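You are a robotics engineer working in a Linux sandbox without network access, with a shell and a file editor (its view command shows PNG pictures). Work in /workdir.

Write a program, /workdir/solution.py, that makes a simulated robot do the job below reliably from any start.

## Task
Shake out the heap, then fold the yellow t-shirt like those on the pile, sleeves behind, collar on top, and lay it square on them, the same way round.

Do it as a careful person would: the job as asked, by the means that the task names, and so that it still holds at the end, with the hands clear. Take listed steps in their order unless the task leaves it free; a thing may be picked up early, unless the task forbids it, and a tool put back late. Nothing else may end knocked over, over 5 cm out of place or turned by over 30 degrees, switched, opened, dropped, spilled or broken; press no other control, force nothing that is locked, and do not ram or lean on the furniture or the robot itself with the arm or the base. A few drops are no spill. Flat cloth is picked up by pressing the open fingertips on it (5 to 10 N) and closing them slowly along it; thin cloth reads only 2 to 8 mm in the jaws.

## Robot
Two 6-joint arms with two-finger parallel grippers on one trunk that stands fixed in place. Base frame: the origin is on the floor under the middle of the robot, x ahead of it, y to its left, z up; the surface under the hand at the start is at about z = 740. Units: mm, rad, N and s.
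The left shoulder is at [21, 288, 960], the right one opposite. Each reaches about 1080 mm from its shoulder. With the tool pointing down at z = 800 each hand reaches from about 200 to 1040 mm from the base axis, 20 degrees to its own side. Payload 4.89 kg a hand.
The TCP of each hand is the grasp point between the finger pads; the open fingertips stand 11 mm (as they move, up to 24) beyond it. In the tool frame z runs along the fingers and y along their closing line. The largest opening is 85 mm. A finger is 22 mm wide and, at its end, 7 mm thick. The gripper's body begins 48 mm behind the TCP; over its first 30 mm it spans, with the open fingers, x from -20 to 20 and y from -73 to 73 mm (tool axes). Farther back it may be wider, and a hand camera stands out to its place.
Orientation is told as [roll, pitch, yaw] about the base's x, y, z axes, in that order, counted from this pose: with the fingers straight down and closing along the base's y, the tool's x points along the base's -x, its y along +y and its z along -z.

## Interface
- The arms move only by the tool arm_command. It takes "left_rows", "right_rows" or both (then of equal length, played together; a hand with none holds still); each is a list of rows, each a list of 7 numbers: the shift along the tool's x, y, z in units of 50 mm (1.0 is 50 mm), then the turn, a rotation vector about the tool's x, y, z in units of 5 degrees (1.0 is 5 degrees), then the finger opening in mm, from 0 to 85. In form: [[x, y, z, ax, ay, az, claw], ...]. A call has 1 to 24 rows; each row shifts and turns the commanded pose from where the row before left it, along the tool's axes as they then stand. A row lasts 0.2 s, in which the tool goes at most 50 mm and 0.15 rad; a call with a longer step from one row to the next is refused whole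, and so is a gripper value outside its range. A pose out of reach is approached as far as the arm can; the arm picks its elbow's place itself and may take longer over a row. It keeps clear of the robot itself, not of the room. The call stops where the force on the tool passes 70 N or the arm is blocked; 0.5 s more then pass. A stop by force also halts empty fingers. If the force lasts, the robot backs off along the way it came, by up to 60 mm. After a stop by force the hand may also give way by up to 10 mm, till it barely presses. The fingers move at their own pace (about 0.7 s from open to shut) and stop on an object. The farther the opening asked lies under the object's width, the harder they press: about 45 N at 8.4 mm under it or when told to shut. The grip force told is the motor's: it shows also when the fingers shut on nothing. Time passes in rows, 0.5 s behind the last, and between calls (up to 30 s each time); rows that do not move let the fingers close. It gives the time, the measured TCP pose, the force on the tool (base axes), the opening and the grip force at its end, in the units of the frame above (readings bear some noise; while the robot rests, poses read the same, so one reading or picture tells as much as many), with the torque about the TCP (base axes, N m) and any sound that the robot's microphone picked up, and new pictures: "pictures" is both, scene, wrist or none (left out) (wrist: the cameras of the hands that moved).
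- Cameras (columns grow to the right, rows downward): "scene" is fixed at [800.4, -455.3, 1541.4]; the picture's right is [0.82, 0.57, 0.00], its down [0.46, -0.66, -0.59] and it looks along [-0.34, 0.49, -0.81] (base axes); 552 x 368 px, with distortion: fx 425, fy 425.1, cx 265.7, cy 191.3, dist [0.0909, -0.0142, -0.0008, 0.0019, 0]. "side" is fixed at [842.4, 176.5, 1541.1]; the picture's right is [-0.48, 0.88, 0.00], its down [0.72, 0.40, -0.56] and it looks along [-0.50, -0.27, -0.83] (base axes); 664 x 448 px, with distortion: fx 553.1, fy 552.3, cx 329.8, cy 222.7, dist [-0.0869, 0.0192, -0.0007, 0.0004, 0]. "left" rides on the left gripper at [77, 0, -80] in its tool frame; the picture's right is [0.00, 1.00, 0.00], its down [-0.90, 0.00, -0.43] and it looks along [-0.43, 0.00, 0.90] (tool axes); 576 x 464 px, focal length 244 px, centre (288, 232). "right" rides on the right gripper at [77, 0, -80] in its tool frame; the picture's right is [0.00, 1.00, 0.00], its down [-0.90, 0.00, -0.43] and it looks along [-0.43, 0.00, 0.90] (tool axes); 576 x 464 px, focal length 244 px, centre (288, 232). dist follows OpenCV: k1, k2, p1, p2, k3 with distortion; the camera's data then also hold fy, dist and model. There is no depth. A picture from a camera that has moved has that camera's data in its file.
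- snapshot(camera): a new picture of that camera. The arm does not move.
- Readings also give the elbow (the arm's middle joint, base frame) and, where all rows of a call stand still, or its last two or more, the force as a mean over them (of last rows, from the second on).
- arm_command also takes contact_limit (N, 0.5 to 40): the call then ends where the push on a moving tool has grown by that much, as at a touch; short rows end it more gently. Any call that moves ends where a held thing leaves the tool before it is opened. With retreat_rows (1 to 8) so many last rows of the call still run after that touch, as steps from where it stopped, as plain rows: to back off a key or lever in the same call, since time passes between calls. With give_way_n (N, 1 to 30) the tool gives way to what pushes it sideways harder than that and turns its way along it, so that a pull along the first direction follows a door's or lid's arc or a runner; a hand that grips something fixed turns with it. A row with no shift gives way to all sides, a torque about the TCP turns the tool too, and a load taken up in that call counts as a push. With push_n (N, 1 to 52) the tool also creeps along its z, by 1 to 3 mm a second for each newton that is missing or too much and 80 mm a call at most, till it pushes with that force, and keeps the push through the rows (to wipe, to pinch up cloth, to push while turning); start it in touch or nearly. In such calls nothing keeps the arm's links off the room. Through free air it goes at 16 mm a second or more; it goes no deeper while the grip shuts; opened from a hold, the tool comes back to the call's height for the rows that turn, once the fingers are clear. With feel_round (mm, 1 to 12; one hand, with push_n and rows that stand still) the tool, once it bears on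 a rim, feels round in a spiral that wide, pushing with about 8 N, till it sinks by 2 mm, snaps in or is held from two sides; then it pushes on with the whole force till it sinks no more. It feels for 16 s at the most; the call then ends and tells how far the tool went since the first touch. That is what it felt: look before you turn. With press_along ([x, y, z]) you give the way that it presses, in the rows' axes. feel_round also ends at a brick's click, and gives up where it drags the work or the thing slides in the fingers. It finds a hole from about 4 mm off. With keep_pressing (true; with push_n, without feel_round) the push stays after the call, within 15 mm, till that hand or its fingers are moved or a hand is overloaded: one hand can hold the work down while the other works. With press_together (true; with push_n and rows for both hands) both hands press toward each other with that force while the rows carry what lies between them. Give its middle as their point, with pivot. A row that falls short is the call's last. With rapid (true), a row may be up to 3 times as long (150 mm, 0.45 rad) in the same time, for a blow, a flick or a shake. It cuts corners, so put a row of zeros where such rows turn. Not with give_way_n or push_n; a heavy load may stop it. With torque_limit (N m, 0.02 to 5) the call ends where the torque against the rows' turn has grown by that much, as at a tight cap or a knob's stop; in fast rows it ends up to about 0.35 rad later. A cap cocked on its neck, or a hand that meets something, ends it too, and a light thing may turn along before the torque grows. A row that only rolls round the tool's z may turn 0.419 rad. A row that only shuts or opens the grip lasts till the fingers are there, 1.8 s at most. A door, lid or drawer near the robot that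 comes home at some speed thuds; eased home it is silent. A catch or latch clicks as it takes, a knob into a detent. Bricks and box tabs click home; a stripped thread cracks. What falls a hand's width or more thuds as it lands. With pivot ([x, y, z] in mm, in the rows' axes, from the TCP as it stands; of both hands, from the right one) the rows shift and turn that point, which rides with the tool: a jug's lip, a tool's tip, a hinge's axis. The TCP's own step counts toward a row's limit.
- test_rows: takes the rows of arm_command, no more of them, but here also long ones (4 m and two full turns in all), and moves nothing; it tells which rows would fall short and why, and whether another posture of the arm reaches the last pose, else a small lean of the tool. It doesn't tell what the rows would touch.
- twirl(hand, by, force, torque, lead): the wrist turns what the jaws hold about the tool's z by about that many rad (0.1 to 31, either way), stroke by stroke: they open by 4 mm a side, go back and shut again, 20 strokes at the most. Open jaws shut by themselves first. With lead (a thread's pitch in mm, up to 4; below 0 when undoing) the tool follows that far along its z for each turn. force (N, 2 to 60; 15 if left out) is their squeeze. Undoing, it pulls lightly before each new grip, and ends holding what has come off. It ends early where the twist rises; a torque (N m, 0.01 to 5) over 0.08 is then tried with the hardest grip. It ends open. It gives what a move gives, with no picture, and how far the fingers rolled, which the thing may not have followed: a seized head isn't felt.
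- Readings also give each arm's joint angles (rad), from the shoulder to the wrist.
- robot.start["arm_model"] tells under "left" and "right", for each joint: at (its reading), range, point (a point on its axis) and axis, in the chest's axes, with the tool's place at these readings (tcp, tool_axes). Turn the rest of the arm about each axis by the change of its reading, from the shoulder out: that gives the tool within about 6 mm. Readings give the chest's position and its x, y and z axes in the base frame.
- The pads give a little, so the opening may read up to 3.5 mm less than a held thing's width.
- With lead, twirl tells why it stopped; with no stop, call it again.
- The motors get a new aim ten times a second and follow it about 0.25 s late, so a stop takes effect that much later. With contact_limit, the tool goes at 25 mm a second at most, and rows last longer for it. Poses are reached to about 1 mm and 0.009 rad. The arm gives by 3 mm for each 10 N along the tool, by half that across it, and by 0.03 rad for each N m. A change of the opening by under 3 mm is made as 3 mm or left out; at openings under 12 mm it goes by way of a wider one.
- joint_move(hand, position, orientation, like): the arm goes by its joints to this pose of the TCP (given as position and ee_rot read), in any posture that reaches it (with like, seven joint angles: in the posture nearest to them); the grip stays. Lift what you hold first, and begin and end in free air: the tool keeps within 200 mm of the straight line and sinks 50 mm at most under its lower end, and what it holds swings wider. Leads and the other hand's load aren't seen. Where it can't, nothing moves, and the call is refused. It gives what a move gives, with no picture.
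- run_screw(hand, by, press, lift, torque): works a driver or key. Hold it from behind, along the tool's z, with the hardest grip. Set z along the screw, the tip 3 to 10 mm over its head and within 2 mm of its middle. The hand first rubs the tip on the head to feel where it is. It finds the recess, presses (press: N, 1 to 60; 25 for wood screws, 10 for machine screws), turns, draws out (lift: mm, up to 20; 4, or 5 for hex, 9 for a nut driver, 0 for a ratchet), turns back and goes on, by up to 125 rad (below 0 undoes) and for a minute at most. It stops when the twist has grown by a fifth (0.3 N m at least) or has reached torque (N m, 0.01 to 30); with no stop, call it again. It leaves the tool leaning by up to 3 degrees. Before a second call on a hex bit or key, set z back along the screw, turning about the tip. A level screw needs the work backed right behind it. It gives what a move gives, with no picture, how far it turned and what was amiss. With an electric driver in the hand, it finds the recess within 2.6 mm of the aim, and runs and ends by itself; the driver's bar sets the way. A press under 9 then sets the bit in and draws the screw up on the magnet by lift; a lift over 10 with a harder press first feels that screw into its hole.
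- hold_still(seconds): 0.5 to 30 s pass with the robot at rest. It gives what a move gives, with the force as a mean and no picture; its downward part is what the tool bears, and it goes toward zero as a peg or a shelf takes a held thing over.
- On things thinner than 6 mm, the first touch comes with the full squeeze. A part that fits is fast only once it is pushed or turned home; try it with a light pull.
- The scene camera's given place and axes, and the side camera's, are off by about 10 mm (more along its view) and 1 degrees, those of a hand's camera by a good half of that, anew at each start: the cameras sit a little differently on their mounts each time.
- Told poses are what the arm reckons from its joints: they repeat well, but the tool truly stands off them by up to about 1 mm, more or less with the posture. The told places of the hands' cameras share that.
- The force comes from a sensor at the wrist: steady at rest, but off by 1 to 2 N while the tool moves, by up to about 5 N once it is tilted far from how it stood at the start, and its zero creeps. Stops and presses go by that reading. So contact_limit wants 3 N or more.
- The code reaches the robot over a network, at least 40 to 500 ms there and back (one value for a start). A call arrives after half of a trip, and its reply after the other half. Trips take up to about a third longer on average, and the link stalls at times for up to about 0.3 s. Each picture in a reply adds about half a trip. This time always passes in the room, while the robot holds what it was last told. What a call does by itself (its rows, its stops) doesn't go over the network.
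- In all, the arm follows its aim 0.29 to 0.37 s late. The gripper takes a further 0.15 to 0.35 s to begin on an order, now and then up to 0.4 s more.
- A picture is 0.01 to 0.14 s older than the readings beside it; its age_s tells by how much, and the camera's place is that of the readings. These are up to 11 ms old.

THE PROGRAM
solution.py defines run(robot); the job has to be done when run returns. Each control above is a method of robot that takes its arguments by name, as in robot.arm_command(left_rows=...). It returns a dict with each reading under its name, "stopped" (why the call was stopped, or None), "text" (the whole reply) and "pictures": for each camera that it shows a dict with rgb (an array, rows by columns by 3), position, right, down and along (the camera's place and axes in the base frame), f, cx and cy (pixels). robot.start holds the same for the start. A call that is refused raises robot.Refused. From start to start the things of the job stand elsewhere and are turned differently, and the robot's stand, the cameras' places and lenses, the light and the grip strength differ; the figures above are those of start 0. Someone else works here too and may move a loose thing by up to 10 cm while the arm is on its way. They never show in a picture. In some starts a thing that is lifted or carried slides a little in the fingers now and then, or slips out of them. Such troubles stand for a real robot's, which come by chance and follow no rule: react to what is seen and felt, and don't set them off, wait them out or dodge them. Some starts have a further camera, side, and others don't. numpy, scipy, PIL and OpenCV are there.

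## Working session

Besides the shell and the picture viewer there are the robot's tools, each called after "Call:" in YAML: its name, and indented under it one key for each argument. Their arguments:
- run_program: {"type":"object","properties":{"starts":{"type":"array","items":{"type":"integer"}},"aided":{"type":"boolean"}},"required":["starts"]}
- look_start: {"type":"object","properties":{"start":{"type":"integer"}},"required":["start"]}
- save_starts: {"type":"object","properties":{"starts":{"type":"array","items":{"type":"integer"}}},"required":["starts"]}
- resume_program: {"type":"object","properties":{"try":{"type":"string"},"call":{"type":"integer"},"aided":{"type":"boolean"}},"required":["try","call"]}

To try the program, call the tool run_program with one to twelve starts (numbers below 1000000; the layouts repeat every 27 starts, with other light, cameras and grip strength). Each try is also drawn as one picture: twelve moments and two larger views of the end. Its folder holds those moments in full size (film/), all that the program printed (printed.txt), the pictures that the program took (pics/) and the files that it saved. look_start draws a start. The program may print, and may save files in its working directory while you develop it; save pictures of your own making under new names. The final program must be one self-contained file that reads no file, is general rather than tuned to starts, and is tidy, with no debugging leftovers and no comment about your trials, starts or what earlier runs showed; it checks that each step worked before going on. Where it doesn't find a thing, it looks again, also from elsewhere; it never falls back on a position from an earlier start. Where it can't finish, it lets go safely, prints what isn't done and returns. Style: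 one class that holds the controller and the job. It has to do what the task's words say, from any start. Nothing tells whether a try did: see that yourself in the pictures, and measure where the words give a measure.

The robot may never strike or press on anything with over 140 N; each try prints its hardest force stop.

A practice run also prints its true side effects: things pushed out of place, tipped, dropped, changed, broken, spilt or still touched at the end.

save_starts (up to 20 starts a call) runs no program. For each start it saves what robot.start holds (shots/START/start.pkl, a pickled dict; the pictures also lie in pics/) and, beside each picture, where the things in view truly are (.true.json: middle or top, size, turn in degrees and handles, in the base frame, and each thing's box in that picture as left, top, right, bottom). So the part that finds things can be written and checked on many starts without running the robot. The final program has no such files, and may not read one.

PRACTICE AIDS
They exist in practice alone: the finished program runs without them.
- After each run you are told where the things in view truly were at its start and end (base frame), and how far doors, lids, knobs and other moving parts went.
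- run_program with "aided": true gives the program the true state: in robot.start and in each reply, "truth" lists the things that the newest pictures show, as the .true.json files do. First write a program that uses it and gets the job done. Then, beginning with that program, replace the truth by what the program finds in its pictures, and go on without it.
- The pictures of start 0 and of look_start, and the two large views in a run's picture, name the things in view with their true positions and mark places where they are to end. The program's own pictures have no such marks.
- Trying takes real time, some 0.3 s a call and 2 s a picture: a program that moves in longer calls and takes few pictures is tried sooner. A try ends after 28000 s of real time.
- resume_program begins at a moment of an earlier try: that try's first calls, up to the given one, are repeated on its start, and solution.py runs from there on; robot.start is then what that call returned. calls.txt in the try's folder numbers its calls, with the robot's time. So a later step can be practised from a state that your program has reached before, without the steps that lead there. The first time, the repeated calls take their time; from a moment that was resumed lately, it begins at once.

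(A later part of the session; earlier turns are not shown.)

```bash
cd /workdir; ls; ls dev tmp | head -100; wc -l src/main.py; sed -n 1,420p src/main.py
```

```text
dev
pics
runs
shots
solution.py
src
start0
tmp
dev:
base.py
cal.py
e1.py
e2.py
e3.py
e4.py
e5.py
e6.py
ends.py
exp.py
exp2.py
fitarm.py
fitarm2.py
fitarm3.py
fitarm4.py
fitarm5.py
kin.py
last.sh
layouts.pkl
mock.py
mockall.sh
mont.py
off.py
p1.py
p2.py
p3.py
rows.sh
t_vis.py
upright.py
v10.py
v11.py
v12.py
v13.py
view.py
wrap.py
x1.py
x2.py
x3.py
x4.py
x5.py
x6.py
x7.py

tmp:
325.jpg
327.jpg
328.jpg
330.jpg
332.jpg
335.jpg
337.jpg
346.jpg
a.py
d1.py
d2.py
d3.py
dbg.py
g.py
m0.jpg
m00F.png
m00T.png
m01F.png
m01T.png
m02F.png
m02T.png
m03F.png
m03T.png
m04F.png
m04T.png
m05F.png
m05T.png
m06F.png
m06T.png
m07F.png
m07T.png
m08F.png
m08T.png
m09F.png
m09T.png
m1.jpg
m1.txt
m10F.png
m10T.png
m11F.png
m11T.png
m12F.png
m12T.png
m13F.png
m13T.png
m14F.png
m14T.png
m15F.png
m15T.png
m16F.png
m16T.png
m17F.png
m17T.png
m18F.png
m18T.png
1415 src/main.py
"""Shake out a heaped T-shirt, fold it, and lay it on the pile of folded shirts.

Lengths are in mm and angles in rad.
A pose is [x, y, z, yaw, lean x, lean y, opening], told for the tips of the shut fingers.
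A station is a pose with an eighth number: how far the hand may lean from it to stay in reach.
A track is the list of stations that one hand goes through.
A frame is [x, y, heading]; a shirt's frame lies mid-hem (or mid-fold) and heads for the collar.
A grip on the folded shirt is (hand, side of the corner, skew of the fingers, roll of the hand).
A stage is a frame of the folded shirt, then the hand's way back, its height and its opening.
"""
import itertools
import warnings

import cv2
import numpy as np
from scipy import ndimage
from scipy.optimize import least_squares
from scipy.spatial.distance import cdist
from scipy.spatial.transform import Rotation

HANDS = ('left', 'right')
SIDE = {'left': 1, 'right': -1}
BASE = {hand: np.array([60.0, 420.0 * SIDE[hand], 960.0]) for hand in HANDS}
PARK = {hand: np.array([430.0, 560.0 * SIDE[hand], 1060, 0, 0, 0, 85]) for hand in HANDS}
UP = np.array([0.0, 0.0, 1.0])
POINTING_DOWN = np.diag([-1.0, 1.0, -1.0])
FINGERTIP = 24.0
HAND_BALLS = np.array([
    (0, 0, -16, 24), (0, 0, -49, 32), (0, 35, -84, 30), (0, -35, -84, 30), (77, 0, -109, 28),
    (-48, 0, -124, 26), (0, 0, -124, 44), (0, 0, -164, 44), (0, 0, -214, 46), (0, 0, -266, 48),
    (0, 0, -314, 46)], float)
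LEANS = np.array([(0.0, 0.0)] + [
    (size * np.cos(turn), size * np.sin(turn))
    for size, count in ((0.2, 8), (0.4, 8), (0.6, 12), (0.85, 12), (1.1, 12))
    for turn in np.arange(count) * 2 * np.pi / count])
HARMLESS_STOPS = ('left the tool', 'as was asked', 'near the other arm')
PRESSED, LANDING, FREE = 0.0, 0.45, 1.0
FINGERS_IN_PICTURE = np.array([
    (0, 335), (90, 325), (145, 262), (230, 262), (240, 330), (228, 392), (348, 392), (336, 330),
    (346, 262), (431, 262), (486, 325), (576, 335), (576, 464), (0, 464)])

TABLE = 740.0
CRUISE = 140.0
CELL = 2.0
YELLOW, BLUE = 54, 210
PALE_BAND = cv2.getStructuringElement(cv2.MORPH_ELLIPSE, (13, 13))

HALF_WIDTH = 154.0
LENGTH = 436.0
HEM_CORNER = np.array([18.0, HALF_WIDTH])
CUFF = np.array([320.0, 210.0])
SHOULDERS = np.array([(LENGTH - 22, 74), (LENGTH - 22, -74)])
HEM_EDGES = [[(110, HALF_WIDTH), (0, HALF_WIDTH), (0, -HALF_WIDTH), (110, -HALF_WIDTH)]]
BODY_EDGES = [[(220, HALF_WIDTH + 4), (0, HALF_WIDTH), (0, -HALF_WIDTH), (220, -HALF_WIDTH - 4)]]
FLAT_OUTLINE = [(0, HALF_WIDTH), CUFF, (LENGTH, 50), (LENGTH, -50), CUFF * (1, -1), (0, -HALF_WIDTH)]

JAW = 36.0
CORNER_INSET = 18.0
HEM_INSET = -2.0
HEM_HOLD = 14.0
CUFF_INSET = 8.0
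SLEEVE_SLACK = 30.0
HEM_SLACK = 18.0
SHOULDER_INSET = 10.0
SHOULDER_HOLD = 19.0
SHOULDER_BEYOND = 18.0
CUFF_SPAN = 400.0
ARC = ((0.15, 0.33), (0.5, 0.42), (0.85, 0.24))
SWEEP = 45.0
SHOULDER_SWEEP = 34.0
LAND_LEAN = 0.4
SOLO_COST = 8.0
JUT = 17.0
TOLERANCE = 24.0
RESERVE = 12.0
SLIDE_COST = 5.0
SLIDE_PUSH = 3.5
PUSH_COST = 6.0
SKEW_COST = 3.0
SCOOP_JAW = 46.0
SCOOP_LEAN = 0.8
SCOOP_RUN = 50.0
SCOOP_INSET = 27.0
SCOOP_SKEWS = (0.6, 0.9, 0.3, 1.2, 0.0, 1.5, -0.3, -0.6, -0.9)
SLANTS = np.array([(SCOOP_LEAN + more, aside) for more in (0, 0.15, 0.3, -0.15, -0.3, -0.45, -0.6)
                   for aside in (0, 0.12, -0.12, 0.25, -0.25, 0.4, -0.4)])
DIAGONAL = np.array([250.0, -150.0])
CLIMB = ((1.08, 25), (0.85, 70), (0.6, 90), (0.35, 93), (0.16, 78), (0.05, 44), (0, 22))
RETREAT = ((0, 28), (26, 28), (52, 28), (56, 120))
MAX_ATTEMPTS = 4
MAX_LAYS = 8
MAX_PINCHES = 4
PINCH_TRIES = 3
SHAKES = 3
SETTLE = 2.0


def wrap(angle):
    return (angle + np.pi) % (2 * np.pi) - np.pi


def heading(vector):
    return np.arctan2(vector[..., 1], vector[..., 0])


def direction(angle):
    return np.stack([np.cos(angle), np.sin(angle)], -1)


def length(vector):
    return np.linalg.norm(vector, axis=-1)


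def turned(points, angle):
    x, y = np.moveaxis(np.asarray(points, float), -1, 0)
    cos, sin = np.cos(angle), np.sin(angle)
    return np.stack([x * cos - y * sin, x * sin + y * cos], -1)


def to_world(frame, points):
    return frame[..., :2] + turned(points, frame[..., 2])


def to_frame(frame, points):
    return turned(points - frame[:2], -frame[2])


def dotted(lines, spacing):
    """Points about `spacing` apart along each of these polylines."""
    pieces = [np.linspace(a, b, int(length(b - a) / spacing) + 1, endpoint=False)
              for line in lines for a, b in zip(np.array(line[:-1]), np.array(line[1:]))]
    return np.vstack(pieces)


def grid_around(centre, reach, cell):
    steps = np.arange(-reach, reach, cell)
    return np.stack(np.meshgrid(centre[0] + steps, centre[1] + steps), -1)


def leaning(lean):
    return Rotation.from_rotvec(np.c_[lean[:, 1], -lean[:, 0], np.zeros(len(lean))])


def tool_axes(poses):
    yaw = Rotation.from_rotvec(np.outer(poses[:, 3], UP))
    return (leaning(poses[:, 4:6]) * yaw).as_matrix() @ POINTING_DOWN


def finger_dip(poses):
    """How much lower than the pose's point a leaning hand's half-open fingers reach."""
    return abs(tool_axes(poses)[:, 2, :2]) @ (11, 18)


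class ShirtFolder:
    """Drives the two arms and does the job."""

    def __init__(self, robot):
        self.robot = robot
        self.state = robot.start
        self.pose = {hand: PARK[hand].copy() for hand in HANDS}
        self.mounts = {hand: np.zeros(6) for hand in HANDS}
        self.edges = np.zeros((0, 3))
        self.walls = np.zeros((0, 3))
        self.pile = None
        self.shirt_place = None
        self.reserve = 0
        self.random = np.random.default_rng(0)
        self.read_poses()

    # ------------------------------------------------------------------ the arms and their room

    def arm(self, hand, poses):
        """For each pose: the arm's margin to its limits and the room, and balls that cover it."""
        base, side = BASE[hand], SIDE[hand]
        axes = tool_axes(poses)
        wrist = poses[:, :3] - (242 + FINGERTIP) * axes[:, :, 2]
        away = (wrist - base)[:, :2]
        swing = heading(away) + side * np.arcsin(np.minimum(134 / length(away), 1))
        outward = np.c_[direction(swing), np.zeros(len(poses))]
        across = np.cross(UP, outward)
        link = np.cross(axes[:, :, 2], across)
        link /= length(link)[:, None]
        joint = wrist - 100 * link
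        radius, rise = ((joint - base) * outward).sum(1), joint[:, 2] - base[2]
        span = np.hypot(radius, rise)
        bend = np.arccos(np.clip((425 ** 2 + span ** 2 - 392 ** 2) / (850 * span), -1, 1))
        pitch = (np.arctan2(rise, radius) + bend)[:, None]
        upper = 425 * (np.cos(pitch) * outward + np.sin(pitch) * UP)
        offset = side * across
        forearm, elbow = joint + 127 * offset, base + upper - 7 * offset
        centres = [poses[:, :3] + axes @ ball[:3] for ball in HAND_BALLS]
        centres += [joint, joint - 45 * link, joint + 63 * offset, forearm, forearm + 35 * offset]
        centres += [forearm + (elbow - forearm) * part for part in (0.2, 0.4, 0.6, 0.8, 1)]
        centres += [base - 138 * offset + upper * part for part in (0, 0.2, 0.4, 0.6, 0.8, 1)]
        sizes = np.r_[HAND_BALLS[:, 3], 48, 46, 46, 50, 48, 50, 54, 60, 60, 70, 90, 78, 72, 80, 92, 96]
        centres = np.stack(centres, 1)
        near, size = centres[:, :16], sizes[:16]
        roll = np.arctan2((axes[:, :, 1] * link).sum(1), -(axes[:, :, 0] * link).sum(1))
        margins = [
            802 - span, span - 215, radius - 178, 100 * (2.9 - abs(roll)),
            100 * (3.3 - abs(poses[:, 3] - swing)),
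            (near[..., 0] - size - np.where(near[..., 2] < 900, 170, 65)).min(1),
            2 * (near[..., 2] - size - TABLE)[:, 2:].min(1)]
        if self.pile:
            clear = np.maximum(near[..., 2] - self.pile['top'], self.from_pile(near[..., :2]))
            margins.append(2 * (clear - size).min(1))
        for wall in self.walls:
            margins.append((wall[2] - 25 - centres[..., :2] @ wall[:2] - sizes).min(1))
        return np.min(margins, 0), np.dstack([centres, np.tile(sizes, (len(poses), 1))])

    @staticmethod
    def gaps(balls, others):
        """The clearance between each posture of one arm and each posture of the other."""
        a, b = balls.reshape(-1, 4), others.reshape(-1, 4)
        gaps = cdist(a[:, :3], b[:, :3]) - a[:, 3:] - b[:, 3]
        return gaps.reshape(len(balls), -1, len(others), others.shape[1]).min((1, 3))

    def margin(self, paths, rest):
        """The least margin along these paths, while a hand with none stays at its rest."""
        count = len(next(iter(paths.values())))
        (margins, left), (others, right) = [
            self.arm(hand, paths.get(hand, np.tile(rest[hand], (count, 1)))) for hand in HANDS]
        apart = length(left[:, :, None, :3] - right[:, None, :, :3])
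        gaps = apart - left[:, :, None, 3] - right[:, None, :, 3]
        return min(margins.min(), others.min(), gaps.min())

    def is_clear(self, plan):
        """Whether the plan is safe also between its stations, with an idle hand parked."""
        paths = {hand: np.linspace(poses[:-1], poses[1:], 4).reshape(-1, 7)
                 for hand, poses in plan.items()}
        return self.margin(paths, PARK) > -9

    def from_edges(self, points):
        """How far these points lie inside the table's edges."""
        return (self.edges[:, 2] - points @ self.edges[:, :2].T).min(-1)

    def from_pile(self, points):
        """How far these points lie outside the pile."""
        size = self.pile['size']
        beyond = abs(to_frame(self.pile['frame'], points) - (size[0] / 2, 0)) - size / 2
        return length(np.maximum(beyond, 0)) + np.minimum(beyond.max(-1), 0)

    # ------------------------------------------------------------------ moving

    def read_poses(self):
        """Take the commanded poses from the readings."""
        for hand in HANDS:
            turn = Rotation.from_euler('xyz', self.state[hand + '_ee_rot'])
            fingers = -turn.apply(UP)
            tip = np.array(self.state[hand + '_position']) + FINGERTIP * fingers
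            lean = fingers[:2] / np.sinc(np.arccos(min(-fingers[2], 1)) / np.pi)
            yaw = heading((leaning(lean[None]).inv() * turn).apply((1, 0, 0))[0])
            before = self.pose[hand][3]
            self.pose[hand] = np.r_[tip, before + wrap(yaw - before), lean, self.pose[hand][6]]

    def holds(self, hand):
        return self.pose[hand][6] == 0 and 0.9 < self.state[hand + '_finger_gap'] < 40

    def command(self, paths, **options):
        """One call with a row for each pose. Tells whether it ran to its end."""
        for hand, path in paths.items():
            poses = np.vstack([self.pose[hand], path])
            axes = tool_axes(poses)
            back = axes[:-1].transpose(0, 2, 1)
            shifts = back @ np.diff(poses[:, :3] - FINGERTIP * axes[:, :, 2], axis=0)[..., None]
            turns = Rotation.from_matrix(back @ axes[1:]).as_rotvec()
            rows = np.c_[shifts[..., 0] / 50, np.degrees(turns) / 5, path[:, 6]]
            options[hand + '_rows'] = rows.tolist()
        self.state = self.robot.arm_command(**options)
        self.pose.update({hand: path[-1].copy() for hand, path in paths.items()})
        stopped = self.state['stopped'] or ''
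        if not stopped and 'out of reach' not in self.state['text']:
            return True
        self.read_poses()
        if stopped and not any(words in stopped for words in HARMLESS_STOPS):
            raise RuntimeError(stopped)
        return False

    def in_rows(self, ways, step, turn):
        """Cut the hands' ways into rows that they play together."""
        ways = {hand: np.vstack([self.pose[hand], np.array(way)[:, :7]])
                for hand, way in ways.items()}
        moves = np.array([np.diff(way, axis=0) for way in ways.values()])
        turns = abs(moves[..., 3]) + length(moves[..., 4:6])
        counts = np.maximum(length(moves[..., :3]) / step, turns / turn).max(0).astype(int) + 1
        paths = {}
        for hand, way in ways.items():
            paths[hand] = np.vstack([np.linspace(np.r_[a[:6], b[6]], b, count + 1)[1:]
                                     for a, b, count in zip(way, way[1:], counts)])
        return paths

    def glide(self, ways, step=40, turn=0.14, **options):
        """Go through these poses. If cloth slips out on the way, the hands go on without it."""
        paths = self.in_rows(ways, step, turn)
        now = self.margin({'left': self.pose['left'][None]}, self.pose)
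        if self.margin(paths, self.pose) < min(-16, now - 2):
            raise RuntimeError('the way is not clear')
        setbacks = 0
        while len(next(iter(paths.values()))):
            part = {hand: path[:24] for hand, path in paths.items()}
            if self.command(part, **options):
                paths = {hand: path[24:] for hand, path in paths.items()}
                continue
            if 'contact_limit' in options:
                return
            off = sum(length(part[hand][:, :3] - self.pose[hand][:3]) for hand in part)
            rest = {hand: path[off.argmin():] for hand, path in paths.items()}
            setbacks += 1
            if all(length(path[-1, :3] - self.pose[hand][:3]) < 3 * setbacks
                   for hand, path in paths.items()):
                return
            if setbacks > 6:
                raise RuntimeError('a pose was out of reach')
            if setbacks > 1:
                for hand, path in rest.items():
                    aside = self.pose[hand].copy()
                    aside[:4] += self.random.uniform((-15, -15, 0, -0.2), (15, 15, 20, 0.2))
                    rest[hand] = np.vstack([aside, path])
            paths = self.in_rows(rest, step, turn)

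    @staticmethod
    def swing(hand, start, end):
        """Poses on an arc round the arm's base."""
        base, ends = BASE[hand][:2], []
        for pose in (start, end):
            angle = heading(pose[:2] - base)
            ends.append(np.r_[length(pose[:2] - base), angle, pose[2:4], turned(pose[4:6], -angle)])
        way = np.linspace(*ends, 13)[1:]
        return np.c_[base + way[:, :1] * direction(way[:, 1]), way[:, 2:4],
                     turned(way[:, 4:6], way[:, 1]), np.full(len(way), end[6])]

    def routes(self, goal):
        """Routes for both hands: straight, by turns, by way of parking, then by random detours."""
        now = dict(self.pose)
        yield [now, goal]
        for hand in HANDS:
            yield [now, {**now, hand: goal[hand]}, goal]
        for first, second in itertools.product(HANDS, HANDS):
            yield [now, {**now, first: PARK[first]}, PARK, {**PARK, second: goal[second]}, goal]
        for _ in range(150):
            via = {}
            for hand in HANDS:
                via[hand] = self.swing(hand, now[hand], goal[hand])[self.random.integers(12)]
                via[hand][:6] += self.random.uniform(-1, 1, 6) * (120, 120, 0, 0.5, 0.3, 0.3)
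                via[hand][2] += self.random.uniform(0, 150)
            yield [now, via, goal]

    def travel(self, goals):
        """Take the empty hands to these poses. A hand with no goal parks."""
        best = (-np.inf, None)
        for route in self.routes({**PARK, **{hand: pose[:7] for hand, pose in goals.items()}}):
            legs = [{hand: self.swing(hand, a[hand], b[hand]) for hand in HANDS}
                    for a, b in zip(route, route[1:])]
            margin = min(self.margin(leg, PARK) for leg in legs)
            if margin > best[0] + 2:
                best = (margin, legs)
            if margin > -3:
                break
        for leg in best[1]:
            size = max(length((way[-1] - self.pose[hand])[:6] * (1, 1, 1, 250, 250, 250))
                       for hand, way in leg.items())
            every = 1 if size > 700 else 2 if size > 300 else 4
            self.glide({hand: way[every - 1::every] for hand, way in leg.items()}, 90, 0.35,
                       rapid=True)

    def pinch(self, plan):
        """Go to the plan's first stations and pinch up the cloth at its second ones."""
        self.travel({hand: track[0] for hand, track in plan.items()})
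        empty = {hand: track[[0, 1]] for hand, track in plan.items()}
        for _ in range(PINCH_TRIES):
            self.glide(empty)
            rows = {hand: np.tile(self.pose[hand], (4, 1)) for hand in empty}
            for path in rows.values():
                path[-1, 6] = 0
            self.command(rows, push_n=7)
            self.read_poses()
            for hand in plan:
                self.pose[hand][2] -= 2
            empty = {hand: np.array([self.pose[hand], plan[hand][1], plan[hand][1], plan[hand][1]])
                     for hand in plan if not self.holds(hand)}
            if not empty:
                return True
            for way in empty.values():
                way[:3, 2] += 20
        self.glide({hand: [np.r_[self.pose[hand][:6], JAW]] for hand in plan})
        self.glide({hand: track[:1] for hand, track in plan.items()})
        return False

    def set_down(self, plan, step=35):
        """Carry the cloth through the plan; its last two stations wipe the held edge flat."""
        self.glide({hand: track[:-2] for hand, track in plan.items()}, step)
        held = all(self.holds(hand) for hand in plan)
        self.glide({hand: [np.r_[track[-3, :6], track[-2, 6]]] for hand, track in plan.items()})
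        self.glide({hand: track[-2:-1] for hand, track in plan.items()}, 15)
        self.glide({hand: track[-1:] for hand, track in plan.items()})
        return held

    def slide(self, plan):
        """Press the fingertips on the cloth and take it along over the table."""
        self.travel({hand: track[0] for hand, track in plan.items()})
        self.glide({hand: track[1:2] for hand, track in plan.items()})
        paths = self.in_rows({hand: track[[1, 1, 1, 1, 2, 3, 4, 5]] for hand, track in plan.items()},
                             30, 0.14)
        self.command({hand: path[:24] for hand, path in paths.items()}, push_n=SLIDE_PUSH)
        self.read_poses()
        self.glide({hand: track[-1:] for hand, track in plan.items()})

    def let_go(self):
        """Lower whatever is held, open the hands and lift them clear."""
        self.read_poses()
        for opening, height in ((None, CRUISE), (JAW, None), (JAW, CRUISE)):
            ways = {}
            for hand in HANDS:
                pose = self.pose[hand].copy()
                if opening is None and self.holds(hand):
                    pose[2] = min(pose[2], TABLE + height)
                elif opening and height:
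                    pose[2] = max(pose[2], TABLE + height)
                elif opening:
                    pose[6] = max(pose[6], opening)
```

```bash
cd /workdir; sed -n 420,900p src/main.py
```

```text
                    pose[6] = max(pose[6], opening)
                ways[hand] = [pose]
            try:
                self.command({hand: path[:24]
                              for hand, path in self.in_rows(ways, 30, 0.14).items()})
            except (RuntimeError, self.robot.Refused) as trouble:
                print('While letting go:', trouble)

    # ------------------------------------------------------------------ planning

    def postures(self, hand, track):
        """The ways that a hand may lean at each station, cheapest first, or None."""
        track = track.copy()
        outward = heading(track[0, :2] - BASE[hand][:2])
        track[:, 3] += outward + wrap(track[0, 3] - outward) - track[0, 3]
        rolls = (abs(LEANS[:, 1]) < 1e-6) & (length(LEANS) < 0.7)
        station, lean = np.nonzero((track[:, 7:] > PRESSED) | rolls)
        poses = track[station, :7]
        poses[:, 4:6] += turned(LEANS[lean], poses[:, 3])
        poses[:, 2] += np.maximum(0, finger_dip(poses) - finger_dip(track)[station])
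        margins, balls = self.arm(hand, poses)
        costs = (length(LEANS[lean]) / np.maximum(track[station, 7], 0.35)) ** 2
        costs += np.maximum(0, 1 - margins / 25)
        usable = (margins > self.reserve) & (length(poses[:, 4:6]) < 1.2)
        choices = []
        for index in range(len(track)):
            found = np.flatnonzero(usable & (station == index))
            if not len(found):
                return None
            found = found[np.argsort(costs[found])[:16]]
            choices.append((costs[found], poses[found], balls[found]))
        return choices

    def pair_up(self, choices):
        """The cheapest postures, station by station, that keep the arms apart."""
        total, poses = 0, []
        for station in zip(*choices):
            costs, picks = station[0][0], [0] * len(station)
            if len(station) == 2:
                (own, _, balls), (other, _, others) = station
                costs = own[:1] + other[:1]
                if self.gaps(balls[:1], others[:1])[0, 0] < 30:
                    gaps = self.gaps(balls, others)
                    costs = own[:, None] + other + np.maximum(0, 1 - gaps / 30)
                    costs[gaps < 4] = np.inf
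                    picks = np.unravel_index(costs.argmin(), costs.shape)
            total += costs.min()
            if total == np.inf:
                return np.inf, None
            poses.append([choice[1][pick] for choice, pick in zip(station, picks)])
        return total, np.array(poses).transpose(1, 0, 2)

    def arrange(self, tracks, turns=2, hands=None):
        """Share tracks out to the hands, each turned as suits it best: (cost, plan)."""
        best = (np.inf, None)
        for order in [hands] if hands else itertools.permutations(HANDS, len(tracks)):
            options = []
            for hand, track in zip(order, tracks):
                found = []
                for turn in np.arange(turns) * 2 * np.pi / turns:
                    choices = self.postures(hand, track + np.eye(8)[3] * turn)
                    if choices:
                        extra = 1.5 * np.sin(turn) ** 2
                        found.append((sum(c[0][0] for c in choices) + extra, extra, choices))
                options.append(sorted(found, key=lambda option: option[0])[:3])
                if not found:
                    break
            for option in itertools.product(*options):
                least, extra, choices = zip(*option)
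                if sum(least) < best[0]:
                    cost, poses = self.pair_up(choices)
                    if cost + sum(extra) < best[0] and self.is_clear(dict(zip(order, poses))):
                        best = (cost + sum(extra), dict(zip(order, poses)))
        return best

    @staticmethod
    def track(start, way, stations):
        """A track along `way`; each station is (distance, height, lean, opening, freedom)."""
        distance, height, lean, opening, freedom = np.array(stations, float).T
        return np.c_[start + np.outer(distance, way), TABLE + height,
                     np.full(len(height), heading(np.array(way)) + np.pi / 2),
                     -np.outer(lean, way), opening, freedom]

    @staticmethod
    def placed(frame, tracks):
        tracks = np.array(tracks)
        tracks[..., :2] = to_world(frame, tracks[..., :2])
        tracks[..., 3] += frame[2]
        tracks[..., 4:6] = turned(tracks[..., 4:6], frame[2])
        return tracks

    @staticmethod
    def pick_up(floor=0, opening=JAW):
        return [(0, CRUISE, 0, opening, PRESSED), (0, floor + 5, 0, opening, PRESSED)]

    @staticmethod
    def put_down(distance, floor=0, sweep=SWEEP):
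        return [(distance, floor + 11, LAND_LEAN, 0, LANDING),
                (distance + sweep, floor + 6, 0, 22, LANDING),
                (distance + sweep, floor + CRUISE, 0, 22, FREE)]

    def fold_track(self, start, way, distance, floor, sweep=SWEEP):
        """Take an edge over a low arc and put it down that far along `way`."""
        arc = [(distance * along, 8 + floor * along + distance * up, LAND_LEAN * along, 0, FREE)
               for along, up in ARC]
        return self.track(start, way, self.pick_up() + arc + self.put_down(distance, floor, sweep))

    def flap_track(self, point):
        """A track in the shirt's frame that folds this point of a side over onto the back."""
        beyond = abs(point[1]) - self.pile['size'][1] / 2
        slack, floor = (SLEEVE_SLACK, 10) if point[0] > LENGTH / 2 else (HEM_SLACK, 4)
        return self.fold_track(point, (0, -np.sign(point[1])), max(2 * beyond - slack, beyond), floor)

    def side_fold(self, side):
        return np.array([self.flap_track(point * (1, side)) for point in (HEM_CORNER, CUFF)])

    def top_fold(self, shoulders=SHOULDERS, hems=SHOULDERS * (0, 1)):
        """Tracks in the shirt's frame that bring the shoulders over onto the hem."""
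        starts = shoulders - (SHOULDER_INSET, 0)
        ways = hems - (SHOULDER_BEYOND, 0) - starts
        return np.array([self.fold_track(start, way / length(way), length(way), 8, SHOULDER_SWEEP)
                         for start, way in zip(starts, ways)])

    def packet_frame(self, frame):
        """Where the top fold will leave the folded shirt."""
        return np.r_[to_world(frame, (LENGTH / 2 - 30, 0)), frame[2] + np.pi]

    def lay_tracks(self, offsets, drop):
        """Tracks in the frame of the held edge that lay hanging cloth out behind the hands."""
        stations = [(-drop - 20, drop, 0, 0, FREE), (90 - drop, drop + 30, 0, 0, FREE),
                    (-drop / 2, drop * 0.46, 0.1, 0, FREE), (-70, 48, LAND_LEAN, 0, FREE)]
        return np.array([self.track((0, offset), (-1, 0), stations + self.put_down(-15))
                         for offset in offsets])

    def lifted(self, grips, onward, spin):
        """Put before `onward` the stations that pinch at `grips` and turn by `spin` on the way."""
        start, end = grips[:, :2].mean(0), onward[:, 0, :2].mean(0)
        tracks = []
        for grip, rest in zip(grips, onward):
            way = direction(grip[2])
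            rise = rest[0, 2] - TABLE
            track = self.track(grip[:2], way, self.pick_up(*grip[3:]) + [
                (0, max(rise * up, grip[3] + 90), 0, 0, FREE) for up in (0.3, 0.8, 1, 1)])
            for station, part in zip(track[2:], (0, 0.25, 0.5, 0.75)):
                station[:2] = start + (end - start) * part
                station[:2] += turned(grip[:2] - start, spin * part)
                station[3] += spin * part
            rest = rest.copy()
            rest[:, 3] = track[0, 3] + spin
            tracks.append(np.vstack([track, rest]))
        return np.array(tracks)

    @staticmethod
    def scoop(frame):
        """Stages that work a finger in under a corner of the folded shirt and grip it."""
        slant = (SCOOP_JAW / 2 + 7) * np.sin(SCOOP_LEAN) - 2
        return np.c_[np.tile(frame, (4, 1)), [
            (SCOOP_RUN, CRUISE, SCOOP_JAW), (SCOOP_RUN, slant, SCOOP_JAW), (0, slant, SCOOP_JAW),
            (0, 13, 0)]]

    def climb(self, side, goal):
        """Stages that draw the folded shirt cornerwise up onto the pile and leave it there."""
        top = self.pile['top'] - TABLE
        stages = [(*to_world(goal, DIAGONAL * (part, part * side)), goal[2], 0, top + above, 0)
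                  for part, above in CLIMB]
        return np.array(stages + [(*goal, back, top + above, 30) for back, above in RETREAT])

    def corner_tips(self, grip, stages):
        """Where the fingertips are at each stage, and which way they point."""
        _, side, skew, _ = grip
        pointing = stages[:, 2] - side * skew
        hold = (SCOOP_INSET, side * (self.pile['size'][1] / 2 - SCOOP_INSET))
        return to_world(stages[:, :3], hold) - stages[:, 3:4] * direction(pointing), pointing

    def slanted(self, grip, stages):
        """Poses for these stages, as near the usual slant as is in reach: (cost, poses)."""
        hand, roll = grip[0], grip[3]
        tips, pointing = self.corner_tips(grip, stages)
        yaws = pointing + roll * np.pi / 2
        outward = heading(tips[0] - BASE[hand][:2])
        yaws += outward + wrap(yaws[0] - outward) - yaws[0]
        poses = np.c_[tips, TABLE + stages[:, 4], yaws, 0 * tips, stages[:, 5]]
        weights = np.select([stages[:, 5] == SCOOP_JAW, stages[:, 5] > 0], [20, 0.3], 1)
        costs = np.full(len(stages), np.inf)
        for slants in (SLANTS[:1], SLANTS):
            todo = np.flatnonzero(costs > 0)
            trials = np.tile(poses[todo], (len(slants), 1, 1))
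            trials[..., 4:6] = turned(slants[:, None], pointing[todo])
            margins = self.arm(hand, trials.reshape(-1, 7))[0].reshape(len(slants), -1)
            extra = np.outer((((slants - SLANTS[0]) / (0.45, 0.3)) ** 2).sum(1), weights[todo])
            extra = np.where(margins < -6, np.inf, extra + np.maximum(0, 0.2 - margins / 30))
            costs[todo], poses[todo] = extra.min(0), trials[extra.argmin(0), range(len(todo))]
            if not costs.any():
                break
        return costs.sum(), poses

    def stacking_grips(self):
        """The grips that reach the pile, with their costs, best first."""
        costs = []
        for grip in itertools.product(HANDS, (1, -1), SCOOP_SKEWS, (1, -1)):
            cost, poses = self.slanted(grip, self.climb(grip[1], self.pile['frame']))
            if cost < np.inf and self.is_clear({grip[0]: poses}):
                costs.append((cost + SKEW_COST * (grip[2] - SCOOP_SKEWS[0]) ** 2, grip))
        corners = [[entry for entry in sorted(costs) if entry[1][:2] == corner][:8]
                   for corner in itertools.product(HANDS, (1, -1))]
        return sorted(entry for entries in corners for entry in entries
                      if entry[0] < min(costs)[0] + 10)

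    def ways_to_pile(self, hand, side, frame, goal):
        """Ways to drag the folded shirt by its corner from frame to goal, with their costs."""
        size = self.pile['size']
        half = np.array([size[0] / 2, 0])
        first, last = [np.r_[to_world(end, half), end[2]] for end in (frame, goal)]
        knots = np.linspace(first, last, 4) + np.zeros((4000, 1, 1))
        spins = wrap(last[2] - first[2]) + 2 * np.pi * self.random.integers(-1, 2, len(knots))
        knots[..., 2] = first[2] + np.outer(spins, np.linspace(0, 1, 4))
        knots[:, 1:3] += (self.random.normal(size=(len(knots), 2, 3)) * (170, 170, 0.9)
                          * self.random.uniform(0.1, 1, (len(knots), 1, 1)))
        shares = [np.interp(np.linspace(0, 3, 16), range(4), row) for row in np.eye(4)]
        ways = np.einsum('nkd,ks->nsd', knots[abs(spins) < 4.5], shares)
        steps = turned(np.diff(ways[..., :2], axis=1), -ways[:, 1:, 2])
        pushes = np.maximum(0, steps @ (DIAGONAL * (1, side)) / length(DIAGONAL))
        ways[..., :2] = to_world(ways, -half)
        outline = dotted([np.array([(0, 1), (2, 1), (2, -1), (0, -1), (0, 1)]) * size / 2], 100)
        points = to_world(ways[:, :, None], outline)
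        room = np.minimum(self.from_edges(points) + 15, self.from_pile(points) - 10)[:, 1:-1]
        room = room.min((1, 2))
        wrists = length(to_world(ways, (-130, side * 170)) - BASE[hand][:2])
        costs = (length(np.diff(points, axis=1)).mean(2) + PUSH_COST * pushes).sum(1) / 200
        costs += (np.maximum(0, np.maximum(wrists - 880, 220 - wrists)) / 150).sum(1)
        costs += np.maximum(0, 1 - room / 25)
        order = [index for index in np.argsort(costs) if room[index] > 0][:25]
        return zip(costs[order], ways[order, 1:-1])

    def plan_stacking(self, frame, goal):
        """One hand scoops up a corner, drags it behind the pile and draws it up: (cost, plan)."""
        start, top = self.scoop(frame), self.pile['top'] - TABLE
        grips = [(cost + self.slanted(grip, start)[0], grip) for cost, grip in self.pile['grips']]
        best = (np.inf, None)
        for hand, side in dict.fromkeys(grip[:2] for least, grip in grips if least < np.inf):
            end = self.climb(side, goal)
            for effort, way in self.ways_to_pile(hand, side, frame, end[0, :3]):
                end[:, 2] = way[-1, 2] + wrap(goal[2] - way[-1, 2])
                way = np.c_[way, np.zeros((len(way), 3))]
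                for least, grip in grips:
                    if grip[:2] == (hand, side) and effort + least < best[0]:
                        tips, pointing = self.corner_tips(grip, way)
                        apart = self.from_pile(tips - 60 * direction(pointing))
                        way[:, 4] = np.interp(apart, (55, 110), (top + 12, 13))
                        cost, poses = self.slanted(grip, np.vstack([start, way, end]))
                        cost += effort + SKEW_COST * (grip[2] - SCOOP_SKEWS[0]) ** 2
                        if cost < best[0] and self.is_clear({hand: poses}):
                            best = (cost, {hand: poses})
        return best

    def plan_side(self, frame, tracks):
        """Plan a side fold for both hands at once, or else its first pinch: (cost, plan)."""
        tracks = self.placed(frame, tracks)
        cost, plan = self.arrange(tracks)
        if cost > SOLO_COST:
            costs, plans = zip(*[self.arrange([track]) for track in tracks])
            if SOLO_COST + sum(costs) < cost:
                return SOLO_COST + sum(costs), plans[0]
        return cost, plan

    def side_cost(self, frame, side):
        return self.plan_side(frame, self.side_fold(side))[0]

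    def top_cost(self, frame, fold):
        """How awkward this top fold is in this frame, and the scooping up after it."""
        cost = self.arrange(self.placed(frame, fold))[0]
        if cost == np.inf:
            return cost
        scoop, best = self.scoop(self.packet_frame(frame)), np.inf
        for extra, grip in self.pile['grips']:
            extra -= self.pile['grips'][0][0]
            if extra < best:
                best = min(best, extra + self.slanted(grip, scoop)[0])
        overhang = -self.from_edges(to_world(frame, [(-40, 70), (-40, -70)])).min()
        return cost + best + max(0, overhang / 12)

    def folding_cost(self, frame, limit=np.inf, tries=150):
        """How awkward it is to fold a shirt that lies flat in this frame."""
        cost = sum(self.side_cost(frame, side) for side in (1, -1))
        return cost + self.plan_slide(frame, self.top_fold(), tries)[0] if cost < limit else np.inf

    @staticmethod
    def strain(frames, tracks, orders=(HANDS, HANDS[::-1])):
        """A rough measure, for each frame, of how far from easy reach these tracks lie."""
        points = to_world(frames[:, None, None], tracks[..., :2])
        return np.min([sum((((length(points[:, k] - BASE[hand][:2]) - 620) / 260) ** 4).mean(1)
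                           for k, hand in enumerate(order)) for order in orders], 0)

    def room_for(self, frames, outline):
        points = to_world(frames[:, None], dotted([outline + outline[:1]], 90))
        return np.minimum(self.from_edges(points), self.from_pile(points) - 30).min(1)

    def plan_slide(self, frame, fold, tries=150):
        """Where to slide the strip, if anywhere, to ease the top fold: (cost, goal, plan)."""
        best = (self.top_cost(frame, fold), frame, None)
        if best[0] < SLIDE_COST + 2:
            return best
        half, presses = self.pile['size'][1] / 2, np.array([(28, 0), (LENGTH - 45, 0)])
        outline = [(0, half), (LENGTH, half), (LENGTH, -half), (0, -half)]
        shifts = np.array([-270, -210, -160, -120, -90, -60, -30, 0])
        shifts = np.union1d(shifts, -shifts)
        moves = np.stack(np.meshgrid(shifts, shifts, np.radians(range(-100, 101, 10))), -1)
        middle = np.r_[to_world(frame, (LENGTH / 2, 0)), frame[2]]
        ways = middle + moves.reshape(-1, 1, 3) * np.linspace(0, 1, 5)[:, None]
        ways[..., :2] = to_world(ways, (-LENGTH / 2, 0))
        ways = ways[self.from_pile(to_world(ways[:, -1:], fold[:, -1, :2])).min(1) > 40]
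        for stage in (4, 3, 2, 1):
            ways = ways[self.room_for(ways[:, stage], outline) > 8 * stage - 27]
        steps = to_frame(frame, to_world(ways[:, -1:], presses)) - presses
        sizes = SLIDE_COST + length(steps).max(1) / 80
        for index in np.argsort(sizes + self.strain(ways[:, -1], fold[:, [1, 5]]))[:tries]:
            way = ways[index, [0, 0, 1, 2, 3, 4, 4]]
            if sizes[index] > best[0]:
                continue
            cost = sizes[index] + self.top_cost(way[-1], fold)
            if cost < best[0]:
                heights = TABLE + np.array([CRUISE, 12, 12, 12, 12, 12, 110])
                extra, plan = self.arrange([
                    np.c_[to_world(way, press), heights, way[:, 2], np.tile((0, 0, 12, 0.6), (7, 1))]
                    for press in presses], 4)
                if cost + extra / 2 < best[0]:
                    best = (cost + extra / 2, way[-1], plan)
        return best

    def plan_lay(self, grips, flips, by_hem, to_fold):
        """Choose hands for the grips and a place to lay the shirt out that suits the next step."""
        span = length(grips[0, :2] - grips[-1, :2]) if by_hem else CUFF_SPAN
        offsets = np.array([0.5, -0.5] if len(grips) == 2 else [0]) * span
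        drop = LENGTH + 25 if by_hem else 410
        lays = [self.lay_tracks(offsets * (-1 if flip else 1), drop) for flip in flips]
        outline = FLAT_OUTLINE if by_hem else [(0, 215), (340, 170), (340, -170), (0, -215)]
        hem = np.array([self.track((0 if by_hem else 265, side * 140), (1, 0), self.pick_up())
                        for side in (1, -1)])
        frames = np.stack(np.meshgrid(np.arange(210, 1100, 25), np.arange(-700, 800, 25),
                                      np.arange(36) * np.pi / 18), -1).reshape(-1, 3)
        frames = frames[self.from_edges(frames[:, :2]) > 15]
        frames = frames[self.room_for(frames, list(lays[0][:, 1, :2])) > 10]
        room = self.room_for(frames, outline)
        frames, cramped = frames[room > 10], np.maximum(0, 1 - room[room > 10] / 50) * 3
        if to_fold:
            later = sum(np.minimum(self.strain(frames, tracks[:, [1, 5]]), cap) for tracks, cap in (
                (self.side_fold(1), SOLO_COST), (self.side_fold(-1), SOLO_COST),
                (self.top_fold(), 2 * SLIDE_COST)))
        else:
            strains = np.sort([self.strain(frames, hem, [order])
                               for order in (HANDS, HANDS[::-1])], 0)
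            later = strains[0] + np.minimum(strains[1], SLIDE_COST)

        def next_cost(frame, limit):
            """The cost of the next step, with reach in reserve as the shirt lands a little off."""
            self.reserve = RESERVE
            if to_fold:
                cost = self.folding_cost(frame, limit, 6)
            else:
                one, other = sorted(self.arrange(self.placed(frame, hem), 2, order)[0]
                                    for order in (HANDS, HANDS[::-1]))
                cost = 2 * one + min(2 * other, 2 * SLIDE_COST)
            self.reserve = 0
            return cost

        best = (np.inf, None)
        for hands in itertools.permutations(HANDS, len(grips)):
            effort, pinch = self.arrange([self.track(grip[:2], direction(grip[2]), self.pick_up())
                                          for grip in grips], 2 if by_hem else 8, hands)
            if pinch is None:
                continue
            held = grips.copy()
            held[:, 2] = [track[0, 3] - np.pi / 2 for track in pinch.values()]
            ranks = np.array([cramped + later + self.strain(frames, lay[:, [0, 4]], [hands]) / 2
                              for lay in lays])
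            ranks += self.random.uniform(0, 1.5, ranks.shape)
            found = 0
            for flat in np.argsort(ranks, axis=None)[:300]:
                which, index = np.unravel_index(flat, ranks.shape)
                onward = self.placed(frames[index], lays[which])
                line = heading(onward[0, 0, :2] - onward[-1, 0, :2])
                tracks = self.lifted(held, onward, wrap(line - heading(held[0, :2] - held[-1, :2])))
                cost, plan = self.arrange(tracks, 2, hands)
                found += plan is not None
                cost = cost / 2 + cramped[index]
                if cost < best[0]:
                    cost += next_cost(frames[index], best[0] - cost)
                if cost < best[0]:
                    best = (cost, dict(plan=plan, tracks=tracks, frame=frames[index], cost=cost))
                if found > 40 and best[1]:
                    break
        return best[1]

    # ------------------------------------------------------------------ seeing

    def picture(self, hand):
        """A picture from a hand's camera, white-balanced, with the fingers blanked out."""
        shot = self.robot.snapshot(camera=hand)
        self.state = shot if hand + '_position' in shot else self.state
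        return self.view(hand, shot['pictures'][hand])

    @staticmethod
    def view(hand, picture):
        colour = picture['rgb'].astype(np.float32)
        clear = cv2.fillPoly(np.ones(colour.shape[:2], np.uint8), [FINGERS_IN_PICTURE], 0)
        top = colour.max(2)
        pale = colour[(clear > 0) & (colour.min(2) > 0.78 * top) & (top > 110) & (top < 250)]
        if len(pale) > 500:
            colour /= np.median(pale / pale.mean(1, keepdims=True), 0)
        colour[clear == 0] = np.nan
        return dict(hand=hand, colour=colour, clear=clear, focal=picture['f'],
                    grey=cv2.cvtColor(picture['rgb'], cv2.COLOR_RGB2GRAY),
                    middle=np.array([picture['cx'], picture['cy']]),
                    position=np.array(picture['position'], float),
                    axes=np.c_[picture['right'], picture['down'], picture['along']])

    @staticmethod
    def mounted(view, mount):
        """The camera's place and axes once the error of its mount is taken out."""
        return (view['position'] + view['axes'] @ mount[:3] * 5,
                view['axes'] @ Rotation.from_rotvec(mount[3:] * 0.008).as_matrix())

    def pixels(self, view, points, height):
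        position, axes = self.mounted(view, self.mounts[view['hand']])
        rays = (np.insert(points, 2, height, axis=-1) - position) @ axes
        depth = np.maximum(rays[..., 2:], 1)
        return (rays[..., :2] / depth * view['focal'] + view['middle']).clip(-9999, 9999)

    def from_above(self, views, grid, height):
        """What each view shows on a level grid; NaN where it cannot see."""
        return np.array([
            cv2.remap(view['colour'], self.pixels(view, grid, height).astype(np.float32), None,
                      cv2.INTER_LINEAR, borderValue=(np.nan,) * 3) for view in views])

    @staticmethod
    def hue_and_strength(colour):
        hsv = cv2.cvtColor(np.nan_to_num(colour).astype(np.float32) / 255, cv2.COLOR_RGB2HSV)
        return hsv[..., 0], hsv[..., 1] * (hsv[..., 2] > 0.12)

    def calibrate(self, views):
        """Find how the hand cameras sit, from features that several views share."""
        sift, features = cv2.SIFT_create(500, contrastThreshold=0.015), []
        for view in views:
            spots, descriptors = sift.detectAndCompute(view['grey'], view['clear'])
            rays = (np.array([spot.pt for spot in spots]) + 0.25 - view['middle']) / view['focal']
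            rays = np.c_[rays, np.ones(len(rays))]
            features.append((rays / length(rays)[:, None], descriptors))
        matches = np.array([
            (i, j, *features[i][0][a.queryIdx], *features[j][0][a.trainIdx])
            for i, j in itertools.combinations(range(len(views)), 2)
            for a, b in cv2.BFMatcher().knnMatch(features[i][1], features[j][1], 2)
            if a.distance < 0.72 * b.distance])
        first, second = matches[:, :2].astype(int).T

        def misses(mounts):
            mounts = dict(zip(HANDS, mounts.reshape(2, 6)))
            places, axes = map(np.array, zip(*[self.mounted(v, mounts[v['hand']]) for v in views]))
            a = np.einsum('nij,nj->ni', axes[first], matches[:, 2:5])
            b = np.einsum('nij,nj->ni', axes[second], matches[:, 5:])
            base = places[second] - places[first]
            scale = np.hypot(length(np.cross(base, a)), length(np.cross(base, b)))
            return views[0]['focal'] * (base * np.cross(a, b)).sum(1) / scale

        mounts = np.zeros(12)
        for limit, scale in ((14, 2), (3, 0.7), (1.5, 0.5)):
            keep = abs(misses(mounts)) < limit
            mounts = least_squares(lambda m: np.r_[misses(m)[keep], 0.5 * m], mounts,
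                                   loss='cauchy', f_scale=scale).x
        self.mounts = dict(zip(HANDS, mounts.reshape(2, 6)))

    def find_table(self, grid, layers, inside):
        """Fit a rectangle to the edges that all views see in the same place at table height."""
        light = np.log(layers.mean(3) + 10)
        fall = np.stack([np.nan_to_num(np.nanmedian(np.roll(light, 1, k) - np.roll(light, -1, k), 0))
                         for k in (2, 1)], -1)
        edge = length(fall) > 0.04
        points, weights = grid[edge] - inside, np.minimum(length(fall[edge]) / 0.12, 1)
        normals = fall[edge] / length(fall[edge])[:, None]

        def votes(angle, allowed=True):
            use = (normals @ direction(angle) > 0.94) & allowed
```

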